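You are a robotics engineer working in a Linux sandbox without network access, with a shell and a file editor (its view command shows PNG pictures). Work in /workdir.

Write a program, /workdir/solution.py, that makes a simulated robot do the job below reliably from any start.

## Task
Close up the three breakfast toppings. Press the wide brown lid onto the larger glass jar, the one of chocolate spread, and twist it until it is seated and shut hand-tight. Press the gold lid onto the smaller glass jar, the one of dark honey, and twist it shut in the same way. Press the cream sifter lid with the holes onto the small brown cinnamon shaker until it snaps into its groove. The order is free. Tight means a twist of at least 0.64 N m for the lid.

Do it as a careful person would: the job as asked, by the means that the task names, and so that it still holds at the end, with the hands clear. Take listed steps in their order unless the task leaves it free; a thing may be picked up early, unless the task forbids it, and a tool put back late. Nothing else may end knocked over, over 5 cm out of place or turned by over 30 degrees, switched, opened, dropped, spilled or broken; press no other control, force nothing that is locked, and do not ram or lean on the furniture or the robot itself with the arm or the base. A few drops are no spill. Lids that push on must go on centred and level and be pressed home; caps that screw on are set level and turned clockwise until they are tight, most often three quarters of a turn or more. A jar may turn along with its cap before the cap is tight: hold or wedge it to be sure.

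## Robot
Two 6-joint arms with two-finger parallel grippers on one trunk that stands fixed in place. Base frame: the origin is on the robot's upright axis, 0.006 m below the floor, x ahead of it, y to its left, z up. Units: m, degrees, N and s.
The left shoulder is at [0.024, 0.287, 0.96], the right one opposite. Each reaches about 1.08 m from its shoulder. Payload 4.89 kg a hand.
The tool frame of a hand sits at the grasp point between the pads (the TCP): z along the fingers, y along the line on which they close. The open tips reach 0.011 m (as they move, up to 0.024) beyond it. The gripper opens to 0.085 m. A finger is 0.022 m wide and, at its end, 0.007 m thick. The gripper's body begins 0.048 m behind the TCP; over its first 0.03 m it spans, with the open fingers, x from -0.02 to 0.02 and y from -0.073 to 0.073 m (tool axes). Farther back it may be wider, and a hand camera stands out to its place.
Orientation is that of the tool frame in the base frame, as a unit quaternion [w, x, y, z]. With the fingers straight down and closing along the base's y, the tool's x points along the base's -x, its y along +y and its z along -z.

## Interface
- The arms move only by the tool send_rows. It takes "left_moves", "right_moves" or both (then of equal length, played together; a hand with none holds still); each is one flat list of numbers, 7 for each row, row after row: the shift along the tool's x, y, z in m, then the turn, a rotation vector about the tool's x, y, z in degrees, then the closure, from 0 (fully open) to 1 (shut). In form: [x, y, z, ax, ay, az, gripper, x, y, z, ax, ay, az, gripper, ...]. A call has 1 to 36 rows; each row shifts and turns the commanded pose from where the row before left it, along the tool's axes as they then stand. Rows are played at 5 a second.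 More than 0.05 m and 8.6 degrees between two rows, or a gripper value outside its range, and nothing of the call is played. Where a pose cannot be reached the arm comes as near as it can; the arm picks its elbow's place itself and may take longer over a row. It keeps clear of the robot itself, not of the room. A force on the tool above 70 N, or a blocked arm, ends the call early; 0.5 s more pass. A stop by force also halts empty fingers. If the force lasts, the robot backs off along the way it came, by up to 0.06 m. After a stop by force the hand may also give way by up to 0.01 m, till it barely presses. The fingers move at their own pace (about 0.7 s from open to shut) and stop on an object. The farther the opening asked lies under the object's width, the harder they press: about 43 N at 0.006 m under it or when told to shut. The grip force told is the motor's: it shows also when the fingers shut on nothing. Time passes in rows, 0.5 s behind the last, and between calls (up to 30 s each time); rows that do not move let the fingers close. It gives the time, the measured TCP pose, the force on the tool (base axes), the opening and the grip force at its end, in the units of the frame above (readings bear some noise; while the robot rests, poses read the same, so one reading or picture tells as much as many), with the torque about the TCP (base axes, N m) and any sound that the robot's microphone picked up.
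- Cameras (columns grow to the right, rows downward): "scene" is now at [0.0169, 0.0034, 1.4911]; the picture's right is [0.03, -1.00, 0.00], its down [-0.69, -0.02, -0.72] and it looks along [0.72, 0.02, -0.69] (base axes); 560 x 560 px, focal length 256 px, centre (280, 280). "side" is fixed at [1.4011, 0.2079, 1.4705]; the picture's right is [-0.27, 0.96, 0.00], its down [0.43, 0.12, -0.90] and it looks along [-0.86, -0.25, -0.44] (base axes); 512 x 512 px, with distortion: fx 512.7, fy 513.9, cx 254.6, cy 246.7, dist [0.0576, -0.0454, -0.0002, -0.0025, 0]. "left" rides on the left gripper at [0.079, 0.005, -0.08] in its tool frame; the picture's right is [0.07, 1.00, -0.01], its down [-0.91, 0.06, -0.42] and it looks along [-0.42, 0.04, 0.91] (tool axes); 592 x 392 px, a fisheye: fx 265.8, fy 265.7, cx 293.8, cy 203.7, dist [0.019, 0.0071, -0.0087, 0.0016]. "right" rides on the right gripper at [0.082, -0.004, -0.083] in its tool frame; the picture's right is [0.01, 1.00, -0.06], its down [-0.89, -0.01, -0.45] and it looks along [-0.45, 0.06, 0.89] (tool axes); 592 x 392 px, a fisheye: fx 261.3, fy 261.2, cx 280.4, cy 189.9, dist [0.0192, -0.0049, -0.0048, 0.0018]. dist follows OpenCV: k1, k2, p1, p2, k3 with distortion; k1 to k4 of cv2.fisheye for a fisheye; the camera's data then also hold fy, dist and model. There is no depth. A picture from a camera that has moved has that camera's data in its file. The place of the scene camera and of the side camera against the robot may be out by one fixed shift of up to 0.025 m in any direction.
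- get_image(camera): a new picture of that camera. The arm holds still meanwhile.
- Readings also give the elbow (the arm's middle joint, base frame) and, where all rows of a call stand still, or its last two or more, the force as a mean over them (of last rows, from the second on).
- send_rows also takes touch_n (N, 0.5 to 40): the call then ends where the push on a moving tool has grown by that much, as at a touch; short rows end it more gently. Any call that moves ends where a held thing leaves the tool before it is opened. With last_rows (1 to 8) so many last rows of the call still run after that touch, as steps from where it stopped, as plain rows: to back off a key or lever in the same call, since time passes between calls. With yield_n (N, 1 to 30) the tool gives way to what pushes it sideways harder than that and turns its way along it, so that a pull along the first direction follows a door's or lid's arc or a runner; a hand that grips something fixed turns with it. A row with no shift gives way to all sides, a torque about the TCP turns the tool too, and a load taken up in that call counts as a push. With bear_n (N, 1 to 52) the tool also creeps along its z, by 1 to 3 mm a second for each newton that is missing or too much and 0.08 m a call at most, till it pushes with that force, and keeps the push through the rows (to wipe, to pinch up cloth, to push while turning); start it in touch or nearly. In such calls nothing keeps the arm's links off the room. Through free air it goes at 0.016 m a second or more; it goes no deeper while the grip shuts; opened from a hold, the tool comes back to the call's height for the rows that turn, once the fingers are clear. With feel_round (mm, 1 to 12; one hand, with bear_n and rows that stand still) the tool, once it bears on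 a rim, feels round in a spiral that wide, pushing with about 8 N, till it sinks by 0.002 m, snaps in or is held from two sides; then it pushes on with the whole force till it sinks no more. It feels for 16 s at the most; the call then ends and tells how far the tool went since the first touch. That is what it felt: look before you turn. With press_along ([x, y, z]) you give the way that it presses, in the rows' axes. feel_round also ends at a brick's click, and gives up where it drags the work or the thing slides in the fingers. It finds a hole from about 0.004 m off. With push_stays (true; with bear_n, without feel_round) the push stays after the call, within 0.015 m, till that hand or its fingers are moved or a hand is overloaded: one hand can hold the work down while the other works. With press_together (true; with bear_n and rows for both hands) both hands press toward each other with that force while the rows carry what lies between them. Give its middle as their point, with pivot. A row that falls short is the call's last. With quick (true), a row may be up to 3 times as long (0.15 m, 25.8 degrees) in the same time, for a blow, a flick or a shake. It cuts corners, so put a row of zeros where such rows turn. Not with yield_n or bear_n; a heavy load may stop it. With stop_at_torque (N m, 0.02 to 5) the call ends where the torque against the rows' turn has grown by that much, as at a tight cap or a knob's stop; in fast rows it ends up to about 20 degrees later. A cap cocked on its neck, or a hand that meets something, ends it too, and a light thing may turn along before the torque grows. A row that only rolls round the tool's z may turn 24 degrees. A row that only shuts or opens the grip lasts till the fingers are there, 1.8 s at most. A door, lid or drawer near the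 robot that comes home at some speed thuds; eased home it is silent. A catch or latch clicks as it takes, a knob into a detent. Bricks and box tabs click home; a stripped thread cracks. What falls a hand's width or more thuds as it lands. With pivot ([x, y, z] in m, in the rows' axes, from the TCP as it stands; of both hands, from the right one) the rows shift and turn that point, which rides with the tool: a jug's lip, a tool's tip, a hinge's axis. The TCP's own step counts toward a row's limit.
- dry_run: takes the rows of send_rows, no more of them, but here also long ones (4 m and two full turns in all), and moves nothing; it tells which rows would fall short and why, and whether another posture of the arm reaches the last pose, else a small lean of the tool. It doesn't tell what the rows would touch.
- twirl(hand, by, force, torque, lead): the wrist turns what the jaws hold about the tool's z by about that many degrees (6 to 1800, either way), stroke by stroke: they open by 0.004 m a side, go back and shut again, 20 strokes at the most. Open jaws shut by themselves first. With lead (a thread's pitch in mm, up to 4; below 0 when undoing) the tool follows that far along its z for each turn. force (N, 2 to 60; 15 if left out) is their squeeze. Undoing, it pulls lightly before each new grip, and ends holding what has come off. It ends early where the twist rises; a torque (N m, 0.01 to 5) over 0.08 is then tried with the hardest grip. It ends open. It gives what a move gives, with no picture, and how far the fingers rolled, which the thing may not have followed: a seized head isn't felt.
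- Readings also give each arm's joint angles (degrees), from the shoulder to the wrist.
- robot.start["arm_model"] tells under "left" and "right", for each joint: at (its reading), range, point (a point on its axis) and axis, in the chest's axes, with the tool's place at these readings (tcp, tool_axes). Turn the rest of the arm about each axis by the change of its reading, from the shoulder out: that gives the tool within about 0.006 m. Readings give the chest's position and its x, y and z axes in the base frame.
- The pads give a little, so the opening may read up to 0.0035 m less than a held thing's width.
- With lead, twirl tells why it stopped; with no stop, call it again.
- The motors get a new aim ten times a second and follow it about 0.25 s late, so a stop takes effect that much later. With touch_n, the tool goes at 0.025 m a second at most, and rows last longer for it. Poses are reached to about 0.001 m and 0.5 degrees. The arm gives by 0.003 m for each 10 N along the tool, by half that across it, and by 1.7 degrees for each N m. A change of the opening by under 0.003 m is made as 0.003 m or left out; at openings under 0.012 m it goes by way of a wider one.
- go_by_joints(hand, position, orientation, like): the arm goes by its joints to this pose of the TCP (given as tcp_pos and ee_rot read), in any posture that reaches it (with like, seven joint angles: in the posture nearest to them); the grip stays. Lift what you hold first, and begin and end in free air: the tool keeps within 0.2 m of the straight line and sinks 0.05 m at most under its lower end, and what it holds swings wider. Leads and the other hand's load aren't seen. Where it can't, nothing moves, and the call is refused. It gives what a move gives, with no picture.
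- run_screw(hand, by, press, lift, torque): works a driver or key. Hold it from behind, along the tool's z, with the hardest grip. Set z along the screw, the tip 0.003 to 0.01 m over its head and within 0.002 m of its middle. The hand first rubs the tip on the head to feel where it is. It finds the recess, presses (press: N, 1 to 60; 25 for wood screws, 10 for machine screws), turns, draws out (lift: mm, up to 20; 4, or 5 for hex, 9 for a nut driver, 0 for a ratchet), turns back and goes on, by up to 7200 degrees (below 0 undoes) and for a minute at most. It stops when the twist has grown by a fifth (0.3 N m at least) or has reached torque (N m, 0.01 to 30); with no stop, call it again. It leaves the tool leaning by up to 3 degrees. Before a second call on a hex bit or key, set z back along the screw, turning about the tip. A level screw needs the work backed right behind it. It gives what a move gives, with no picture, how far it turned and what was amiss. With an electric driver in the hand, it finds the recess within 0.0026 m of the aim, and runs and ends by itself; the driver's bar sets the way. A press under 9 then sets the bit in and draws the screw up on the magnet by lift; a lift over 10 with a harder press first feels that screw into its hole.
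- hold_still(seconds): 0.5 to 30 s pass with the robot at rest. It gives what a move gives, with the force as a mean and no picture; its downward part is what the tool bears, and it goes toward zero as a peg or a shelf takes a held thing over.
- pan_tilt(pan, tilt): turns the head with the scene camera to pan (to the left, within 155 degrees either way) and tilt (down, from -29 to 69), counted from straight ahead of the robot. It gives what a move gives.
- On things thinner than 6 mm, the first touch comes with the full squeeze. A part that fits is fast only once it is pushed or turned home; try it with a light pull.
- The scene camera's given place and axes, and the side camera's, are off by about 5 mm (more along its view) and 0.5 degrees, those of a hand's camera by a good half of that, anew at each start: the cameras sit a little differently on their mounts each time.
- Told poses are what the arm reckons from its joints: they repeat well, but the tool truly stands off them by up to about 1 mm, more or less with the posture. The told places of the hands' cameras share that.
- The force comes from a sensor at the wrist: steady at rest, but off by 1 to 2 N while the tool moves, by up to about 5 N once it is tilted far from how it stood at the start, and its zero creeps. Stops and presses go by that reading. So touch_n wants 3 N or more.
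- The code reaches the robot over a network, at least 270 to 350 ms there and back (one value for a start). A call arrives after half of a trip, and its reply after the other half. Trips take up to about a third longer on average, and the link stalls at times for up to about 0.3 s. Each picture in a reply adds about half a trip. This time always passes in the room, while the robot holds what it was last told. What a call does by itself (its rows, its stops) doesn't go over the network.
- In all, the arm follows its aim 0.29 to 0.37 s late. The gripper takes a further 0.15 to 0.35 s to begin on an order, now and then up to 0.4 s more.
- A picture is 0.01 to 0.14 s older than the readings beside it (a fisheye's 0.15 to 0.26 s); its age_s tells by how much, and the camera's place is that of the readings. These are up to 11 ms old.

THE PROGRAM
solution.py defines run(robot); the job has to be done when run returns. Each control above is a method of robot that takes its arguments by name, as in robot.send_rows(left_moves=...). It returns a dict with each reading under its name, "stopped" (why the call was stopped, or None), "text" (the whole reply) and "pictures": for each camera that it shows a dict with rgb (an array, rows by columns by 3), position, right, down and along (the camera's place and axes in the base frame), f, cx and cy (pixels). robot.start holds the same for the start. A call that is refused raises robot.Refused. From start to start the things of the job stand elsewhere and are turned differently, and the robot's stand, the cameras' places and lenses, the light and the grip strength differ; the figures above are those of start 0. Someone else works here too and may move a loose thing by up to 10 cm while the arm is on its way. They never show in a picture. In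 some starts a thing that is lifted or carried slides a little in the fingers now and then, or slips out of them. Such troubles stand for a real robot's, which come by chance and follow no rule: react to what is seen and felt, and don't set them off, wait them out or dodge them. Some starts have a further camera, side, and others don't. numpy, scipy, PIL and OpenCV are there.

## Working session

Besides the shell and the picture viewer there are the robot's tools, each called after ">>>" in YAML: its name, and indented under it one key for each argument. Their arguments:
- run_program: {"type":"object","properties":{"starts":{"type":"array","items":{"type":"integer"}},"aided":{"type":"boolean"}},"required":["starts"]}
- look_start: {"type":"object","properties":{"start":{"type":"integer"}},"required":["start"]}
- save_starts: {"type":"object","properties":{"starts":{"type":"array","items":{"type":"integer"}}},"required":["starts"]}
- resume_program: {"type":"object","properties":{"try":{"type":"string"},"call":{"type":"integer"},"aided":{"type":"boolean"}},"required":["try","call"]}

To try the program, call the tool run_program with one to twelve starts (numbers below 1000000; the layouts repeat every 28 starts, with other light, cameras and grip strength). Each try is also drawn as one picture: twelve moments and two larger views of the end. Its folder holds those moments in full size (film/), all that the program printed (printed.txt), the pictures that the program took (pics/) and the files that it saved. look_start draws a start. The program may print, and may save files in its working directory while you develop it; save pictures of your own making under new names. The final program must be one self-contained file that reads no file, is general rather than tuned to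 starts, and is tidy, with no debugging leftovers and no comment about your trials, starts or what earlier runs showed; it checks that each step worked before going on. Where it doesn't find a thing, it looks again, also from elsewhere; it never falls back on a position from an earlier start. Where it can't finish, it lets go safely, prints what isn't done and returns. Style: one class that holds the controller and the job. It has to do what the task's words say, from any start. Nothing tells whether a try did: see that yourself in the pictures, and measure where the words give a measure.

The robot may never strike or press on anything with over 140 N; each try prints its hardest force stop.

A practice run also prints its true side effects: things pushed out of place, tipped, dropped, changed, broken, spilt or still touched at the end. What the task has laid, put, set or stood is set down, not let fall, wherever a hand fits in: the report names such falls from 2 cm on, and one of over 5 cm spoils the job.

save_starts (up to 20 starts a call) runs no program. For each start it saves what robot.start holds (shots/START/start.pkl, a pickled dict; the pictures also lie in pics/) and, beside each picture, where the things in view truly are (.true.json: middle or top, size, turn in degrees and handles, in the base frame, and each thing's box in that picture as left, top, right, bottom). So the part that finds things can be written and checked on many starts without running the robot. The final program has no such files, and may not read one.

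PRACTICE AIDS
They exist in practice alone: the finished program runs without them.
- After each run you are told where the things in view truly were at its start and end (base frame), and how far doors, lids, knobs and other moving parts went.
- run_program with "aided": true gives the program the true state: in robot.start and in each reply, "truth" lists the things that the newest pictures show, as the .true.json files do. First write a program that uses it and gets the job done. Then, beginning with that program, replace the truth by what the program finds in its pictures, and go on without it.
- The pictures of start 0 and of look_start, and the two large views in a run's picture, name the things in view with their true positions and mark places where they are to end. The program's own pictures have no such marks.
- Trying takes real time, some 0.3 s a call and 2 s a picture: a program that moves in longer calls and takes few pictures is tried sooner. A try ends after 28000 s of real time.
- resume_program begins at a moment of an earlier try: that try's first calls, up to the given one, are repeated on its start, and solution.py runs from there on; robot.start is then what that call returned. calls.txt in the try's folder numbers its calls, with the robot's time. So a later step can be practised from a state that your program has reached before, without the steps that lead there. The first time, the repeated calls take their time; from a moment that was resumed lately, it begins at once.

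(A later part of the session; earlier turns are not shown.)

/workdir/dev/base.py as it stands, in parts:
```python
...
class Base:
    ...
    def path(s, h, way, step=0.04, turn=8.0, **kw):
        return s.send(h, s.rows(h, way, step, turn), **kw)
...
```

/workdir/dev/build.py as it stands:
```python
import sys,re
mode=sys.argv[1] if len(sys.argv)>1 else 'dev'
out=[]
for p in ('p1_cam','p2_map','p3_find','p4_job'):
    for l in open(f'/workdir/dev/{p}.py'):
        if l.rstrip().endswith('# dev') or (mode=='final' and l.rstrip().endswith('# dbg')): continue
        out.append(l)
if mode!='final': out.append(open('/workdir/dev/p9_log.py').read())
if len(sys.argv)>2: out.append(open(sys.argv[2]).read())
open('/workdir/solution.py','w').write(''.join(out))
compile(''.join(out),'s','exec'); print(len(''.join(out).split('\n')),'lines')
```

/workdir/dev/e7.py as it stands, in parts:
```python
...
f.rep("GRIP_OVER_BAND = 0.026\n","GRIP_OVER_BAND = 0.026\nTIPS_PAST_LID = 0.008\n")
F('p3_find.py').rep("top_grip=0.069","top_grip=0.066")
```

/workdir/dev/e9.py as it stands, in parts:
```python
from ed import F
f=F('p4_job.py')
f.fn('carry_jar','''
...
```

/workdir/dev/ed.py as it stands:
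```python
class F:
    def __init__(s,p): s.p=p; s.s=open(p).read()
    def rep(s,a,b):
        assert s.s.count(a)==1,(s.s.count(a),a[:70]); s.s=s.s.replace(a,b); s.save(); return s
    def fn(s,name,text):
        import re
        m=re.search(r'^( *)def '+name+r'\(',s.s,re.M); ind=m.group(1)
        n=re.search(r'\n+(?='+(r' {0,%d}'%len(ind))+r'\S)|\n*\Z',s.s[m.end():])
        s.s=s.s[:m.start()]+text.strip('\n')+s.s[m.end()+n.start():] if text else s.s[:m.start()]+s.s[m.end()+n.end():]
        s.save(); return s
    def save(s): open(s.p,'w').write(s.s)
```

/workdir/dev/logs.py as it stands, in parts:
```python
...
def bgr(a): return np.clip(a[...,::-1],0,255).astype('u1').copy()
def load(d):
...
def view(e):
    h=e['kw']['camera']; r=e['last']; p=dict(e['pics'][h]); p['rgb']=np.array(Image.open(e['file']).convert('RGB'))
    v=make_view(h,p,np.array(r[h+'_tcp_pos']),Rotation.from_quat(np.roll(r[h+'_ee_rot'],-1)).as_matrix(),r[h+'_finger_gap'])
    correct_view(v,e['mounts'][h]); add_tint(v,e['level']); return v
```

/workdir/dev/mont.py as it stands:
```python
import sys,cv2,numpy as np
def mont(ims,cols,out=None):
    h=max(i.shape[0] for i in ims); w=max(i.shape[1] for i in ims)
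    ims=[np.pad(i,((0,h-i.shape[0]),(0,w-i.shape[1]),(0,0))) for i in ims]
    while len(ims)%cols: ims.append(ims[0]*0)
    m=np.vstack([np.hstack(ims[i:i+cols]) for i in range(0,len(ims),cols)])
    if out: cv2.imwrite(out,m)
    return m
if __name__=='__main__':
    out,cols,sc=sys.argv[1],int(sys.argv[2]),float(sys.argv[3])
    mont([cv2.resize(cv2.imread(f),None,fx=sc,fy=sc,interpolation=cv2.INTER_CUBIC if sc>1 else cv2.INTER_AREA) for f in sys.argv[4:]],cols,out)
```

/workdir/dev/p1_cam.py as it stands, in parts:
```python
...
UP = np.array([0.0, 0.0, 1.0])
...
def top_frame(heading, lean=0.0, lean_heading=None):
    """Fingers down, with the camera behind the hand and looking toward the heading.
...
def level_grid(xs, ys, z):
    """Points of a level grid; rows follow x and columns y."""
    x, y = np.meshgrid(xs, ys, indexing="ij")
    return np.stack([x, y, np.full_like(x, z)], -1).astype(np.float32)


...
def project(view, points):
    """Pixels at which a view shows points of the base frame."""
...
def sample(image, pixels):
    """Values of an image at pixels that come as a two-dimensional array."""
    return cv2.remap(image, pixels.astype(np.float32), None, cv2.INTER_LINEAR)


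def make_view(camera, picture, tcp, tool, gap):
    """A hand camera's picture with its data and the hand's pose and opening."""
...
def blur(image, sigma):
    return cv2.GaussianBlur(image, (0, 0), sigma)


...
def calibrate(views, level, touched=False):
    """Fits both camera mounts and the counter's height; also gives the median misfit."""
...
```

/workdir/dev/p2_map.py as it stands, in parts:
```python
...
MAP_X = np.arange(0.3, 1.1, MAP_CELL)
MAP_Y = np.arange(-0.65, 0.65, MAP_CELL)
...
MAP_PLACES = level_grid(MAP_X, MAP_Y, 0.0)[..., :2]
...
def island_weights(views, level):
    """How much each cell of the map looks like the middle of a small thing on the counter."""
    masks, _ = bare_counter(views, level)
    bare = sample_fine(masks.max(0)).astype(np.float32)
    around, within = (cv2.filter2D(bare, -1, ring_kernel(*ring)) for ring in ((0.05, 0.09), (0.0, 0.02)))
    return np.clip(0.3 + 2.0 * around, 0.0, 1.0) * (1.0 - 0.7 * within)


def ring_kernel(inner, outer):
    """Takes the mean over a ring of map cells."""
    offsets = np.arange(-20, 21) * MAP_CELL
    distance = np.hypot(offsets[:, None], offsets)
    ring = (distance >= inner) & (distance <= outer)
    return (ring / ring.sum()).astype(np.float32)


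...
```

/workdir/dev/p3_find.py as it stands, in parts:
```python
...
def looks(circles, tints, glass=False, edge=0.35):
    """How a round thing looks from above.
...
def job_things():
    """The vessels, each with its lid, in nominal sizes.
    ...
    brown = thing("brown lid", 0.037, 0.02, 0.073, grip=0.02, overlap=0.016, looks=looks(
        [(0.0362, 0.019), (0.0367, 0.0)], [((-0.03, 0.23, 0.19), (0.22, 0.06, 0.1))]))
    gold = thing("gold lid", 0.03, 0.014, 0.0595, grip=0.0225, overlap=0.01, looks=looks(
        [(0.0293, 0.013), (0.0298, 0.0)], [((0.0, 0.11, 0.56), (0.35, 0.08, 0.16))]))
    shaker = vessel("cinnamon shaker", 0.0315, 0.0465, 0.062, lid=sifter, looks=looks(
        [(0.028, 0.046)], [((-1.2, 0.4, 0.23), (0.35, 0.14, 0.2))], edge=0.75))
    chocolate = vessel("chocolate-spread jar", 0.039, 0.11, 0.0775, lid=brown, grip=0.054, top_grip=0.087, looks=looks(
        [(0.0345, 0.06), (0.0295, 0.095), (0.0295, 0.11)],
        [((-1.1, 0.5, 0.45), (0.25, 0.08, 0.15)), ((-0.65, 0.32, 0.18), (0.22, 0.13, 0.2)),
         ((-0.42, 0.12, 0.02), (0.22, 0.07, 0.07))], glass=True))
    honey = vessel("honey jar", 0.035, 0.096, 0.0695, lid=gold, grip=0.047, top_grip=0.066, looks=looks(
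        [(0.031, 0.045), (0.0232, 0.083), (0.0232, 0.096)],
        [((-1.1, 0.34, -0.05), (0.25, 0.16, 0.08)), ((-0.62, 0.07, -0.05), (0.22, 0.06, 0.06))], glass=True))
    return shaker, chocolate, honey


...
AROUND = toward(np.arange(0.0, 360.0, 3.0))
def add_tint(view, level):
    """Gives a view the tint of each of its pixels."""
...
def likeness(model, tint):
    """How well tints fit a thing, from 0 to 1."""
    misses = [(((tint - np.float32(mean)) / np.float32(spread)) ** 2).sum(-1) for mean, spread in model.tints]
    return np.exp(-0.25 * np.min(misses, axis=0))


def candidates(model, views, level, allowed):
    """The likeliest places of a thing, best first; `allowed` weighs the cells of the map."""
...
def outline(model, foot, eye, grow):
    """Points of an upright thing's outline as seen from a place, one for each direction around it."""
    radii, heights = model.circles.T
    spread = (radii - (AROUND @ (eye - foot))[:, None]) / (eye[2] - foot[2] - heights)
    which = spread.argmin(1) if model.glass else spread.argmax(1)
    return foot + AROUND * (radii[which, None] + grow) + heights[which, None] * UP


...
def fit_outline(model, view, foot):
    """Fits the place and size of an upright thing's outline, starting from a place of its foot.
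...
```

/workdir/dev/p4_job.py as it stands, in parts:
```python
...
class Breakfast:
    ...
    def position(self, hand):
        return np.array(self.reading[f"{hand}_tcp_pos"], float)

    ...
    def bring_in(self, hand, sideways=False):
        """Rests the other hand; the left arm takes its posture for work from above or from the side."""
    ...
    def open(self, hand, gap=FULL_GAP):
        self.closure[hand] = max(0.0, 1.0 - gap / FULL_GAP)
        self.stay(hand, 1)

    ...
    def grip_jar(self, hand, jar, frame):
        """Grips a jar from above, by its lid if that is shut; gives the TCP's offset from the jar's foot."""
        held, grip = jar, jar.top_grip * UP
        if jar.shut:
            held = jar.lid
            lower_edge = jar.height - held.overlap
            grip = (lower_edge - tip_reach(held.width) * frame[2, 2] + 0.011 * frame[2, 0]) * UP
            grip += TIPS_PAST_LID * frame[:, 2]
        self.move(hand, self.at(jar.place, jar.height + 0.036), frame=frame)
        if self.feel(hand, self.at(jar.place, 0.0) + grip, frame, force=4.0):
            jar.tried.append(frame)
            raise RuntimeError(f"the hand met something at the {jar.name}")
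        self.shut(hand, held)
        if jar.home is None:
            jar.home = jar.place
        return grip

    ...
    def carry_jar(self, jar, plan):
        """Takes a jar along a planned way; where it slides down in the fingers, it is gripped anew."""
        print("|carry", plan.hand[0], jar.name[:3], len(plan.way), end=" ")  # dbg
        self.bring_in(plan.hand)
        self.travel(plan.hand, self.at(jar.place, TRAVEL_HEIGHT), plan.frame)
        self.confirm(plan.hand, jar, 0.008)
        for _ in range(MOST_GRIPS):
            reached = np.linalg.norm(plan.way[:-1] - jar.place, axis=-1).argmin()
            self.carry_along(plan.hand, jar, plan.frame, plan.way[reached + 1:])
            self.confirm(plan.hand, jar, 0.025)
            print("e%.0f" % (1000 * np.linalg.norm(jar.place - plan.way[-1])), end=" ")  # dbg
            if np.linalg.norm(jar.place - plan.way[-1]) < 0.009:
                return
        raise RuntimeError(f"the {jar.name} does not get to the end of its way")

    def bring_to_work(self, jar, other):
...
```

```bash
cd /workdir/dev && cat > fin.py <<'E'
from logs import *
def fview(d,name,level,gap=0.085):
    h=name.split('_')[1]
    p0=json.load(open(f'{d}/pics/000_{h}.json')); p=json.load(open(f'{d}/pics/{name}.json'))
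    ax=lambda p:np.column_stack([p['right'],p['down'],p['along']])
    tool=ax(p)@(top_frame(0.0).T@ax(p0)).T
    tool=Rotation.from_matrix(tool).as_matrix()
    p['rgb']=np.array(Image.open(f'{d}/pics/{name}.png').convert('RGB'))
    v=make_view(h,p,np.array(p['position'])-tool@[0.08,0,-0.081],tool,gap); add_tint(v,level); return v
def draw(v,model,fit,k=3,r=70):
    im=cv2.resize(bgr(v.rgb),None,fx=k,fy=k,interpolation=cv2.INTER_CUBIC)
    P=project(v,outline(model,fit.foot,v.position,fit.grow))
    for q in P: cv2.circle(im,tuple(((q+.5)*k).astype(int)),1,(0,255,0),-1)
    for q,w in zip(project(v,fit.edges),fit.weights): cv2.circle(im,tuple(((q+.5)*k).astype(int)),1,(255*(1-w),0,255),-1)
    c=(P.mean(0)*k).astype(int); im=np.pad(im,((r*k,)*2,(r*k,)*2,(0,0)))
    return im[c[1]:c[1]+2*r*k,c[0]:c[0]+2*r*k].copy()
E
python - <<'E'
from fin import *
d='../runs/033_start112008'; level=0.964-0.055
choc=job_things()[1]; ims=[]
for n in ('103_right','108_right','125_right','141_right'):
    v=fview(d,n,level); near=np.array([0.8,-0.035])
    cells=np.linalg.norm(MAP_PLACES-near,axis=-1)<0.14
    G=candidates(choc.looks,[v],level,cells)
    P=np.r_[near,level+0.06]+np.concatenate([AROUND*r for r in (.005,.01,.015,.02,.025,.03)])
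    T=sample(v.tint,project(v,P))
    print(n,G,np.percentile(T,[15,50,85],axis=0).T.round(2).tolist(),likeness(choc.looks,T).mean())
    for g in G+[near]:
        f=fit_outline(choc.looks,v,np.r_[g,level]); print('   ',f.foot,round(f.grow,4),round(f.support,2))
    ims.append(draw(v,choc.looks,f,2))
mont(ims,4,'/tmp/a.png')
E
```

```text
Traceback (most recent call last):
  File "<stdin>", line 9, in <module>
  File "/workdir/dev/p1_cam.py", line 136, in sample
    return cv2.remap(image, pixels.astype(np.float32), None, cv2.INTER_LINEAR)
           ~~~~~~~~~^^^^^^^^^^^^^^^^^^^^^^^^^^^^^^^^^^^^^^^^^^^^^^^^^^^^^^^^^^
cv2.error: OpenCV(4.12.0) /io/opencv/modules/imgproc/src/imgwarp.cpp:1821: error: (-215:Assertion failed) ((map1.type() == CV_32FC2 || map1.type() == CV_16SC2) && map2.empty()) || (map1.type() == CV_32FC1 && map2.type() == CV_32FC1) in function 'remap'
```

View /tmp/a.png

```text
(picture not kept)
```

```bash
cd /workdir/dev && python - <<'E'
from fin import *
d='../runs/033_start112008'; level=0.964-0.055
choc=job_things()[1]; ims=[]
for n in ('103_right','108_right','125_right','141_right','288_right'):
    v=fview(d,n,level); near=np.array([0.8,-0.035])
    cells=np.linalg.norm(MAP_PLACES-near,axis=-1)<0.14
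    G=candidates(choc.looks,[v],level,cells)
    P=np.r_[near,level+0.06]+np.concatenate([AROUND*r for r in (.005,.01,.015,.02,.025,.03)])
    T=sample(v.tint,project(v,P)[None])[0].astype(float)
    print(n,G,np.percentile(T,[15,50,85],axis=0).T.round(2).tolist(),likeness(choc.looks,T).mean().round(2))
    for g in G+[near]:
        f=fit_outline(choc.looks,v,np.r_[g,level]); print('   ',f.foot,round(f.grow,4),round(f.support,2))
E
```

```text
103_right [array([ 0.805, -0.035]), array([0.845, 0.02 ]), array([0.87 , 0.065])] [[-0.91, -0.53, -0.46], [0.16, 0.19, 0.35], [0.13, 0.19, 0.59]] 0.6
    [ 0.801  -0.0357  0.909 ] -0.0006 1.0
    [0.8362 0.019  0.909 ] 0.0036 0.23
    [0.8723 0.0695 0.909 ] 0.0011 0.22
    [ 0.801  -0.0357  0.909 ] -0.0006 1.0
108_right [array([0.915, 0.04 ]), array([ 0.835, -0.03 ]), array([0.82, 0.02])] [[-1.31, -1.14, -0.76], [0.2, 0.38, 0.43], [0.18, 0.59, 0.77]] 0.46
    [0.9143 0.0393 0.909 ] -0.0004 0.17
    [ 0.833  -0.0283  0.909 ] 0.0006 0.19
    [0.8311 0.0174 0.909 ] 0.0001 0.07
    [ 0.8005 -0.0357  0.909 ] -0.0003 0.9
125_right [array([0.915, 0.04 ]), array([ 0.835, -0.03 ]), array([0.82, 0.02])] [[-1.3, -1.14, -0.76], [0.21, 0.37, 0.43], [0.18, 0.59, 0.78]] 0.45
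    [0.9138 0.0393 0.909 ] -0.0002 0.15
    [ 0.828  -0.0305  0.909 ] 0.0027 0.22
    [0.8232 0.021  0.909 ] -0.0001 0.08
    [ 0.8006 -0.0358  0.909 ] -0.0003 0.92
141_right [array([0.915, 0.04 ]), array([ 0.835, -0.03 ]), array([ 0.73, -0.03])] [[-1.3, -1.13, -0.76], [0.2, 0.38, 0.43], [0.18, 0.59, 0.79]] 0.45
    [0.9133 0.0395 0.909 ] 0.0001 0.18
    [ 0.8271 -0.0312  0.909 ] 0.0023 0.2
    [ 0.7277 -0.0341  0.909 ] 0.0003 0.11
    [ 0.8004 -0.0357  0.909 ] -0.0003 0.91
288_right [array([ 0.83, -0.02]), array([0.89, 0.07]), array([ 0.785, -0.045])] [[-1.19, -1.01, -0.61], [0.18, 0.37, 0.41], [0.17, 0.61, 0.79]] 0.46
    [ 0.8316 -0.0226  0.909 ] 0.0019 0.14
    [0.896  0.0693 0.909 ] -0.0014 0.22
    [ 0.8008 -0.0357  0.909 ] -0.0004 0.89
    [ 0.8008 -0.0357  0.909 ] -0.0004 0.89
```

```bash
cd /workdir/dev && nproc && cat > coll.py <<'E'
# collects close views with the thing's fitted place from all unaided runs
from fin import *
from multiprocessing import Pool
cv2.setNumThreads(1)
def things():
    V=job_things(); return [v.lid for v in V]+list(V)
lay={}
for d in sorted(glob.glob('../runs/0[23]*')):
    if os.path.exists(d+'/log.pkl') and d[8:11] in ('022','024','025','026','031','032'):
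        L=pickle.load(open(d+'/log.pkl','rb')); G=[e for e in L if e['name']=='get_image' and 'close_shaker' in e['where']]
        if G: lay[int(d.split('start')[1])%28]=(G[0]['level'],G[0]['places'])
for d in sorted(glob.glob('../runs/01[6-9]*')+glob.glob('../runs/02[01378]*')):
    if os.path.exists(d+'/log.pkl'):
        L=pickle.load(open(d+'/log.pkl','rb')); G=[e for e in L if e['name']=='get_image' and 'close_shaker' in e['where'] and 'places' in e]
        if G: lay.setdefault(int(d.split('start')[1])%28,(G[0]['level'],G[0]['places']))
def one(d):
    k=int(d.split('start')[1])%28
    if k not in lay: return []
    level,places=lay[k]; out=[]
    for f in sorted(glob.glob(d+'/pics/*.png'))[20:]:
        n=os.path.basename(f)[:-4]; p=json.load(open(f[:-4]+'.json')); v=None
        for t in things():
            g=places.get(t.name)
            if g is None or np.linalg.norm(np.array(p['position'][:2])-g)>(0.1 if 'lid' in t.name else 0.06): continue
            v=v or fview(d,n,level)
            fit=fit_outline(t.looks,v,np.r_[g,level])
            r,h=t.looks.circles[0]
            P=fit.foot+h*UP+np.concatenate([AROUND[::3]*r*np.sqrt(q) for q in (.05,.15,.25,.35,.45,.55,.65)])
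            T=sample(v.tint,project(v,P)[None])[0]
            out.append(dict(d=d,n=n,level=level,name=t.name,place=fit.foot[:2],support=fit.support,grow=fit.grow,T=T,like=likeness(t.looks,T).mean()))
    return out
if __name__=='__main__':
    D=[d for r in ('022','024','025','026','029','031','032','033') for d in sorted(glob.glob(f'../runs/{r}_*'))]
    D=list({d.split('start')[1]:d for d in D}.values())
    R=sum(Pool(os.cpu_count()).map(one,D,1),[]); pickle.dump(R,open('coll.pkl','wb'))
    print(len(lay),len(D),len(R))
    for t in things():
        S=[r for r in R if r['name']==t.name and r['support']>0.45 and abs(r['grow'])<0.003]
        print(t.name,len(S),np.histogram([r['like'] for r in S],np.arange(0,1.01,.1))[0])
        S=[r for r in R if r['name']==t.name and not(r['support']>0.45 and abs(r['grow'])<0.003)]
        print('   unsupported',len(S),np.histogram([r['like'] for r in S],np.arange(0,1.01,.1))[0])
E
time OMP_NUM_THREADS=1 python coll.py
```

```text
2
28 58 2715
sifter lid 236 [  0   0   0   3  11  35  74 108   5   0]
   unsupported 7 [1 0 1 2 0 1 2 0 0 0]
brown lid 330 [ 0  2 13 16 36 45 55 60 67 36]
   unsupported 279 [266   1   2   4   1   1   4   0   0   0]
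gold lid 443 [  0   0   1   8  23  47  63 131 157  13]
   unsupported 100 [72  7  6  2  7  3  3  0  0  0]
cinnamon shaker 170 [ 0  0  1  5  7 12 56 55 33  1]
   unsupported 51 [20  7 12  9  1  2  0  0  0  0]
chocolate-spread jar 206 [  7   2   0   0   5   9  49 110  24   0]
   unsupported 398 [ 10  90  89 103  69  21  11   3   2   0]
honey jar 309 [ 0  0  0 13 33 38 64 66 83 12]
   unsupported 186 [142  14  23   3   3   0   0   1   0   0]
real	1m6.714s
user	1m50.595s
sys	0m11.955s
```

```bash
cd /workdir/dev && cat > coll2.py <<'E'
from fin import *
from multiprocessing import Pool
cv2.setNumThreads(1)
V=job_things(); TH={t.name:t for t in [v.lid for v in V]+list(V)}
R=[r for r in pickle.load(open('coll.pkl','rb')) if r['support']>0.45 and abs(r['grow'])<0.003 and any(a in r['name'] for a in sys.argv[1:] or [''])]
def one(r):
    v=fview(r['d'],r['n'],r['level']); t=TH[r['name']]
    G=candidates(t.looks,[v],r['level'],(np.linalg.norm(MAP_PLACES-r['place'],axis=-1)<0.14)&(MAP_PLACES[...,0]>0.39))
    D=[np.linalg.norm(g-r['place']) for g in G]
    return next((i for i,x in enumerate(D) if x<0.015),3 if min(D+[1])<0.03 else 4)
if __name__=='__main__':
    K=Pool(2).map(one,R,20)
    for n in TH: print(n,np.bincount([k for k,r in zip(K,R) if r['name']==n],minlength=5))
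    ims=[]
    for k,r in zip(K,R):
        if k>=3:
            v=fview(r['d'],r['n'],r['level']); t=TH[r['name']]
            c=project(v,np.r_[r['place'],r['level']+t.looks.circles[0,1]]).astype(int)
            im=cv2.resize(np.pad(bgr(v.rgb),((90,90),(90,90),(0,0)))[c[1]:c[1]+180,c[0]:c[0]+180],(130,130))
            ims.append(cv2.putText(im,f"{r['d'].split('start')[1]} {r['name'][:3]} {k} {likeness(t.looks,r['T']).mean():.2f}",(1,11),0,.38,(0,255,255),1))
    if ims: mont(ims,10,'/tmp/a.png')
E
time OMP_NUM_THREADS=1 python coll2.py
```

```text
sifter lid [234   2   0   0   0]
brown lid [326   0   0   4   0]
gold lid [443   0   0   0   0]
cinnamon shaker [170   0   0   0   0]
chocolate-spread jar [192   0   0   2  12]
honey jar [301   8   0   0   0]
real	0m39.419s
user	1m5.363s
sys	0m11.413s
```

View /tmp/a.png

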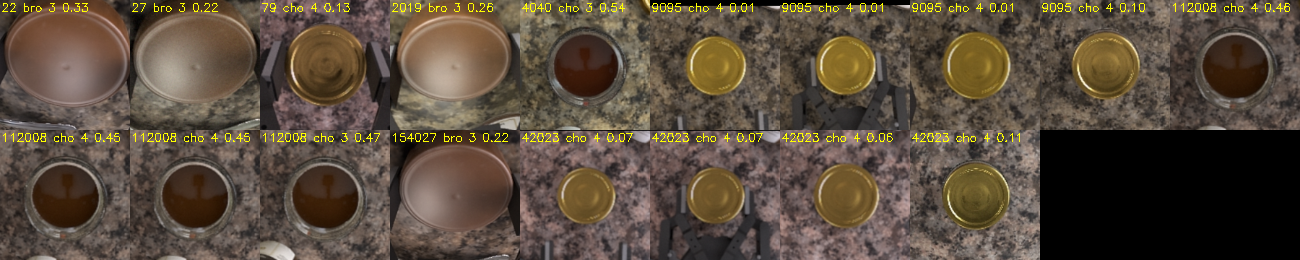

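```bash
cd /workdir/dev && cat > coll3.py <<'E'
from fin import *
from multiprocessing import Pool
cv2.setNumThreads(1)
V=job_things(); TH={t.name:t for t in [v.lid for v in V]+list(V)}
ALL=[r for r in pickle.load(open('coll.pkl','rb')) if r['support']>0.45 and abs(r['grow'])<0.003 and r['like']>0.2]
R=[r for r in ALL if 'choc' in r['name']]
c=V[1].looks; old=c.tints.tolist()
M={'old':old,
 'add':old+[((-1.15,0.39,0.66),(0.22,0.07,0.16))],
 'wide':[((-1.12,0.47,0.53),(0.25,0.11,0.2))]+old[1:],
 'wide+':[((-1.15,0.49,0.53),(0.28,0.14,0.24))]+old[1:],
 'wide+n':[((-1.15,0.49,0.53),(0.28,0.14,0.24)),old[1],((-0.42,0.13,0.03),(0.2,0.06,0.07))],
}
def score(model,view,level):
    radius,height=model.circles[0]; grid=level_grid(MAP_X,MAP_Y,level+height)
    inner,outer=ring_kernel(0.0,0.9*radius),ring_kernel(1.25*radius,1.7*radius)
    pixels=project(view,grid); seen=sample(view.seen,pixels); like=sample(blur(likeness(model,view.tint),1.5),pixels)*seen
    steep=(view.position[2]-grid[...,2])/np.linalg.norm(grid-view.position,axis=-1)
    return steep**4*cv2.filter2D(like,-1,inner-0.7*outer)/(0.15+steep**4*cv2.filter2D(seen,-1,inner))
def one(r):
    v=fview(r['d'],r['n'],r['level']); D=np.linalg.norm(MAP_PLACES-r['place'],axis=-1); out=[]
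    for k,t in M.items():
        s=score(looks(c.circles,t,True),v,r['level']); out.append((s[D<0.012].max(),s[(D>0.03)&(D<0.1)].max()))
    return out
if __name__=='__main__':
    S=np.array(Pool(2).map(one,R,20))
    for i,k in enumerate(M): print(k,'score',np.percentile(S[:,i,0],[0,2,5,25,50]).round(2),'margin',np.percentile(S[:,i,0]-S[:,i,1],[0,2,5,25,50]).round(2), 'honey like',np.percentile([likeness(looks(c.circles,M[k]),r['T']).mean() for r in ALL if 'honey' in r['name']],[50,95]).round(2))
    for j in np.argsort(S[:,3,0]-S[:,3,1])[:5]: print(R[j]['d'][8:],R[j]['n'],S[j,3].round(2),np.percentile(R[j]['T'].astype(float),[15,50,85],axis=0).T.round(2).tolist())
    h=V[2].looks
    H=sorted([r for r in ALL if 'honey' in r['name']],key=lambda r:r['like'])[:14:2]
    for r in H: print('honey',r['d'][8:],r['n'],round(r['like'],2),np.percentile(r['T'].astype(float),[15,50,85],axis=0).T.round(2).tolist())
E
time OMP_NUM_THREADS=1 python coll3.py
```

```text
old score [0.16 0.24 0.36 0.43 0.48] margin [-0.09  0.01  0.1   0.17  0.2 ] honey like [0.18 0.31]
add score [0.24 0.36 0.38 0.44 0.48] margin [0.02 0.05 0.12 0.18 0.21] honey like [0.18 0.31]
wide score [0.26 0.32 0.37 0.45 0.49] margin [0.01 0.06 0.11 0.18 0.22] honey like [0.19 0.31]
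wide+ score [0.32 0.35 0.38 0.46 0.5 ] margin [0.04 0.1  0.13 0.19 0.22] honey like [0.2  0.32]
wide+n score [0.35 0.4  0.44 0.51 0.56] margin [0.1  0.13 0.17 0.24 0.29] honey like [0.2  0.32]
033_start112008 141_right [0.35 0.31] [[-1.32, -1.13, -0.76], [0.2, 0.38, 0.43], [0.17, 0.58, 0.8]]
033_start112008 108_right [0.36 0.31] [[-1.32, -1.14, -0.77], [0.2, 0.38, 0.43], [0.17, 0.57, 0.78]]
033_start112008 125_right [0.36 0.31] [[-1.32, -1.15, -0.76], [0.2, 0.38, 0.43], [0.17, 0.58, 0.78]]
029_start4040 104_right [0.35 0.29] [[-1.36, -1.12, -0.84], [0.28, 0.47, 0.63], [-0.0, 0.2, 0.49]]
025_start82 116_right [0.38 0.28] [[-0.72, -0.45, -0.37], [0.17, 0.24, 0.42], [-0.06, -0.03, 0.13]]
honey 029_start10098 133_right 0.31 [[-1.62, -1.51, -0.98], [0.11, 0.41, 0.59], [-0.14, -0.08, 0.0]]
honey 029_start4040 239_right 0.34 [[-1.32, -1.26, -1.19], [0.28, 0.37, 0.46], [-0.23, -0.2, -0.19]]
honey 033_start14018 142_right 0.37 [[-1.54, -1.4, -1.22], [0.3, 0.45, 0.62], [-0.19, -0.11, -0.04]]
honey 029_start10098 136_right 0.37 [[-1.6, -1.49, -1.33], [0.25, 0.4, 0.55], [-0.15, -0.08, -0.02]]
honey 029_start4040 048_right 0.38 [[-1.32, -1.27, -1.2], [0.3, 0.38, 0.48], [-0.22, -0.19, -0.17]]
honey 029_start4040 101_right 0.39 [[-1.3, -1.25, -1.17], [0.3, 0.37, 0.46], [-0.22, -0.19, -0.17]]
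honey 025_start82 195_right 0.4 [[-1.03, -0.96, -0.9], [0.22, 0.29, 0.34], [-0.21, -0.19, -0.16]]
real	0m17.316s
user	0m31.520s
sys	0m1.326s
```

```bash
cd /workdir/dev && cat > coll4.py <<'E'
from coll import *
V=job_things(); c,h=V[1].looks,V[2].looks
CH=[c,looks(c.circles,[((-1.15,0.49,0.53),(0.28,0.14,0.24)),c.tints[1],((-0.42,0.13,0.03),(0.2,0.06,0.07))],True)]
HO=[h,looks(h.circles,[((-1.18,0.35,-0.07),(0.3,0.16,0.1)),h.tints[1]],True),looks(h.circles,[((-1.2,0.36,-0.07),(0.27,0.15,0.1)),h.tints[1]],True)]
def score(model,views,level):
    radius,height=model.circles[0]; grid=level_grid(MAP_X,MAP_Y,level+height)
    inner,outer=ring_kernel(0.0,0.9*radius),ring_kernel(1.25*radius,1.7*radius); total,weight=0,0.15
    for view in views:
        pixels=project(view,grid); seen=sample(view.seen,pixels); like=sample(blur(likeness(model,view.tint),1.5),pixels)*seen
        steep=(view.position[2]-grid[...,2])/np.linalg.norm(grid-view.position,axis=-1)
        total+=steep**4*cv2.filter2D(like,-1,inner-0.7*outer); weight+=steep**4*cv2.filter2D(seen,-1,inner)
    return total/weight
def survey(d):
    level,places=lay[int(d.split('start')[1])%28]
    N=[os.path.basename(f)[:-4] for f in sorted(glob.glob(d+'/pics/*.png')) if not os.path.basename(f).startswith('000')][3:16]
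    views=[fview(d,n,level) for n in N]; calibrate(views,level,True); w=island_weights(views,level)*(np.abs(MAP_Y)<0.53)
    out=[]; dist=lambda n:np.linalg.norm(MAP_PLACES-places[n],axis=-1)
    for n in ('sifter lid','brown lid','gold lid','cinnamon shaker'): w=w*(dist(n)>0.05)
    for n,MM in (('chocolate-spread jar',CH),('honey jar',HO)):
        for m in MM:
            s=score(m,views,level)*w; out.append((s[dist(n)<0.025].max(),s[dist(n)>0.05].max()))
        w=w*(dist(n)>0.05)
    return out
def close(r):
    v=fview(r['d'],r['n'],r['level']); D=np.linalg.norm(MAP_PLACES-r['place'],axis=-1)
    return [(s[D<0.012].max(),s[(D>0.03)&(D<0.1)].max()) for s in (score(m,[v],r['level']) for m in HO)]
if __name__=='__main__':
    R=[r for r in pickle.load(open('coll.pkl','rb')) if r['support']>0.45 and abs(r['grow'])<0.003 and 'honey' in r['name']]
    pc=lambda a:np.percentile(a,[0,2,5,25,50]).round(2)
    S=np.array(Pool(2).map(close,R,20))
    for i in range(3): print('close honey',i,pc(S[:,i,0]),pc(S[:,i,0]-S[:,i,1]))
    D=[d for r in ('024','025','026','029','033') for d in sorted(glob.glob(f'../runs/{r}_*'))]
    S=np.array(Pool(2).map(survey,D,1))
    for i,k in enumerate(('choc old','choc new','honey old','honey 1','honey 2')): print('survey',k,pc(S[:,i,0]),pc(S[:,i,0]-S[:,i,1]),[D[j][8:] for j in np.where(S[:,i,0]<S[:,i,1])[0]])
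E
time OMP_NUM_THREADS=1 OPENBLAS_NUM_THREADS=1 python coll4.py
```

```text
close honey 0 [0.19 0.21 0.25 0.36 0.46] [-0.06 -0.01  0.03  0.18  0.26]
close honey 1 [0.27 0.3  0.33 0.44 0.51] [0.02 0.09 0.13 0.24 0.31]
close honey 2 [0.23 0.26 0.31 0.42 0.48] [-0.02  0.06  0.12  0.23  0.29]
survey choc old [0.28 0.3  0.32 0.36 0.4 ] [0.03 0.04 0.07 0.18 0.22] []
survey choc new [0.29 0.31 0.32 0.37 0.41] [0.08 0.08 0.14 0.22 0.26] []
survey honey old [0.15 0.17 0.22 0.3  0.34] [-0.1   0.    0.03  0.12  0.19] ['026_start76']
survey honey 1 [0.16 0.17 0.22 0.3  0.36] [-0.09  0.02  0.04  0.13  0.2 ] ['026_start76']
survey honey 2 [0.16 0.17 0.22 0.3  0.35] [-0.09  0.02  0.04  0.13  0.2 ] ['026_start76']
real	2m51.510s
user	5m25.433s
sys	0m7.156s
```

```bash
cd /workdir/dev && python - <<'E'
from ed import F
f=F('p3_find.py')
f.rep("[((-1.1, 0.5, 0.45), (0.25, 0.08, 0.15)),","[((-1.15, 0.49, 0.53), (0.28, 0.14, 0.24)),")
f.rep("((-0.42, 0.12, 0.02), (0.22, 0.07, 0.07))]","((-0.42, 0.13, 0.03), (0.2, 0.06, 0.07))]")
f.rep("[((-1.1, 0.34, -0.05), (0.25, 0.16, 0.08)),","[((-1.18, 0.35, -0.07), (0.3, 0.16, 0.1)),")
f=F('p4_job.py')
f.rep('''            jar.tried.append(frame)
''','')
f.rep('''        self.bring_in(plan.hand)
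''','''        jar.tried.append(plan.frame)  # should this carry fail, the next one prefers another frame
        self.bring_in(plan.hand)
''')
f.rep('''plan.way[-1]) < 0.009:
                return
''','''plan.way[-1]) < 0.009:
                jar.tried.pop()
                return
''')
E
python build.py final && cd .. && awk 'length>120' solution.py | wc -l; diff dev/final_033.py solution.py; md5sum solution.py; cp solution.py dev/final_034.py
```

```text
1437 lines
0
444,445c444,445
<         [((-1.1, 0.5, 0.45), (0.25, 0.08, 0.15)), ((-0.65, 0.32, 0.18), (0.22, 0.13, 0.2)),
<          ((-0.42, 0.12, 0.02), (0.22, 0.07, 0.07))], glass=True))
---
>         [((-1.15, 0.49, 0.53), (0.28, 0.14, 0.24)), ((-0.65, 0.32, 0.18), (0.22, 0.13, 0.2)),
>          ((-0.42, 0.13, 0.03), (0.2, 0.06, 0.07))], glass=True))
448c448
<         [((-1.1, 0.34, -0.05), (0.25, 0.16, 0.08)), ((-0.62, 0.07, -0.05), (0.22, 0.06, 0.06))], glass=True))
---
>         [((-1.18, 0.35, -0.07), (0.3, 0.16, 0.1)), ((-0.62, 0.07, -0.05), (0.22, 0.06, 0.06))], glass=True))
1255d1254
<             jar.tried.append(frame)
1276a1276
>         jar.tried.append(plan.frame)  # should this carry fail, the next one prefers another frame
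1284a1285
>                 jar.tried.pop()
1efb3b270e2be56a43b43c687ed0ba95  solution.py
```

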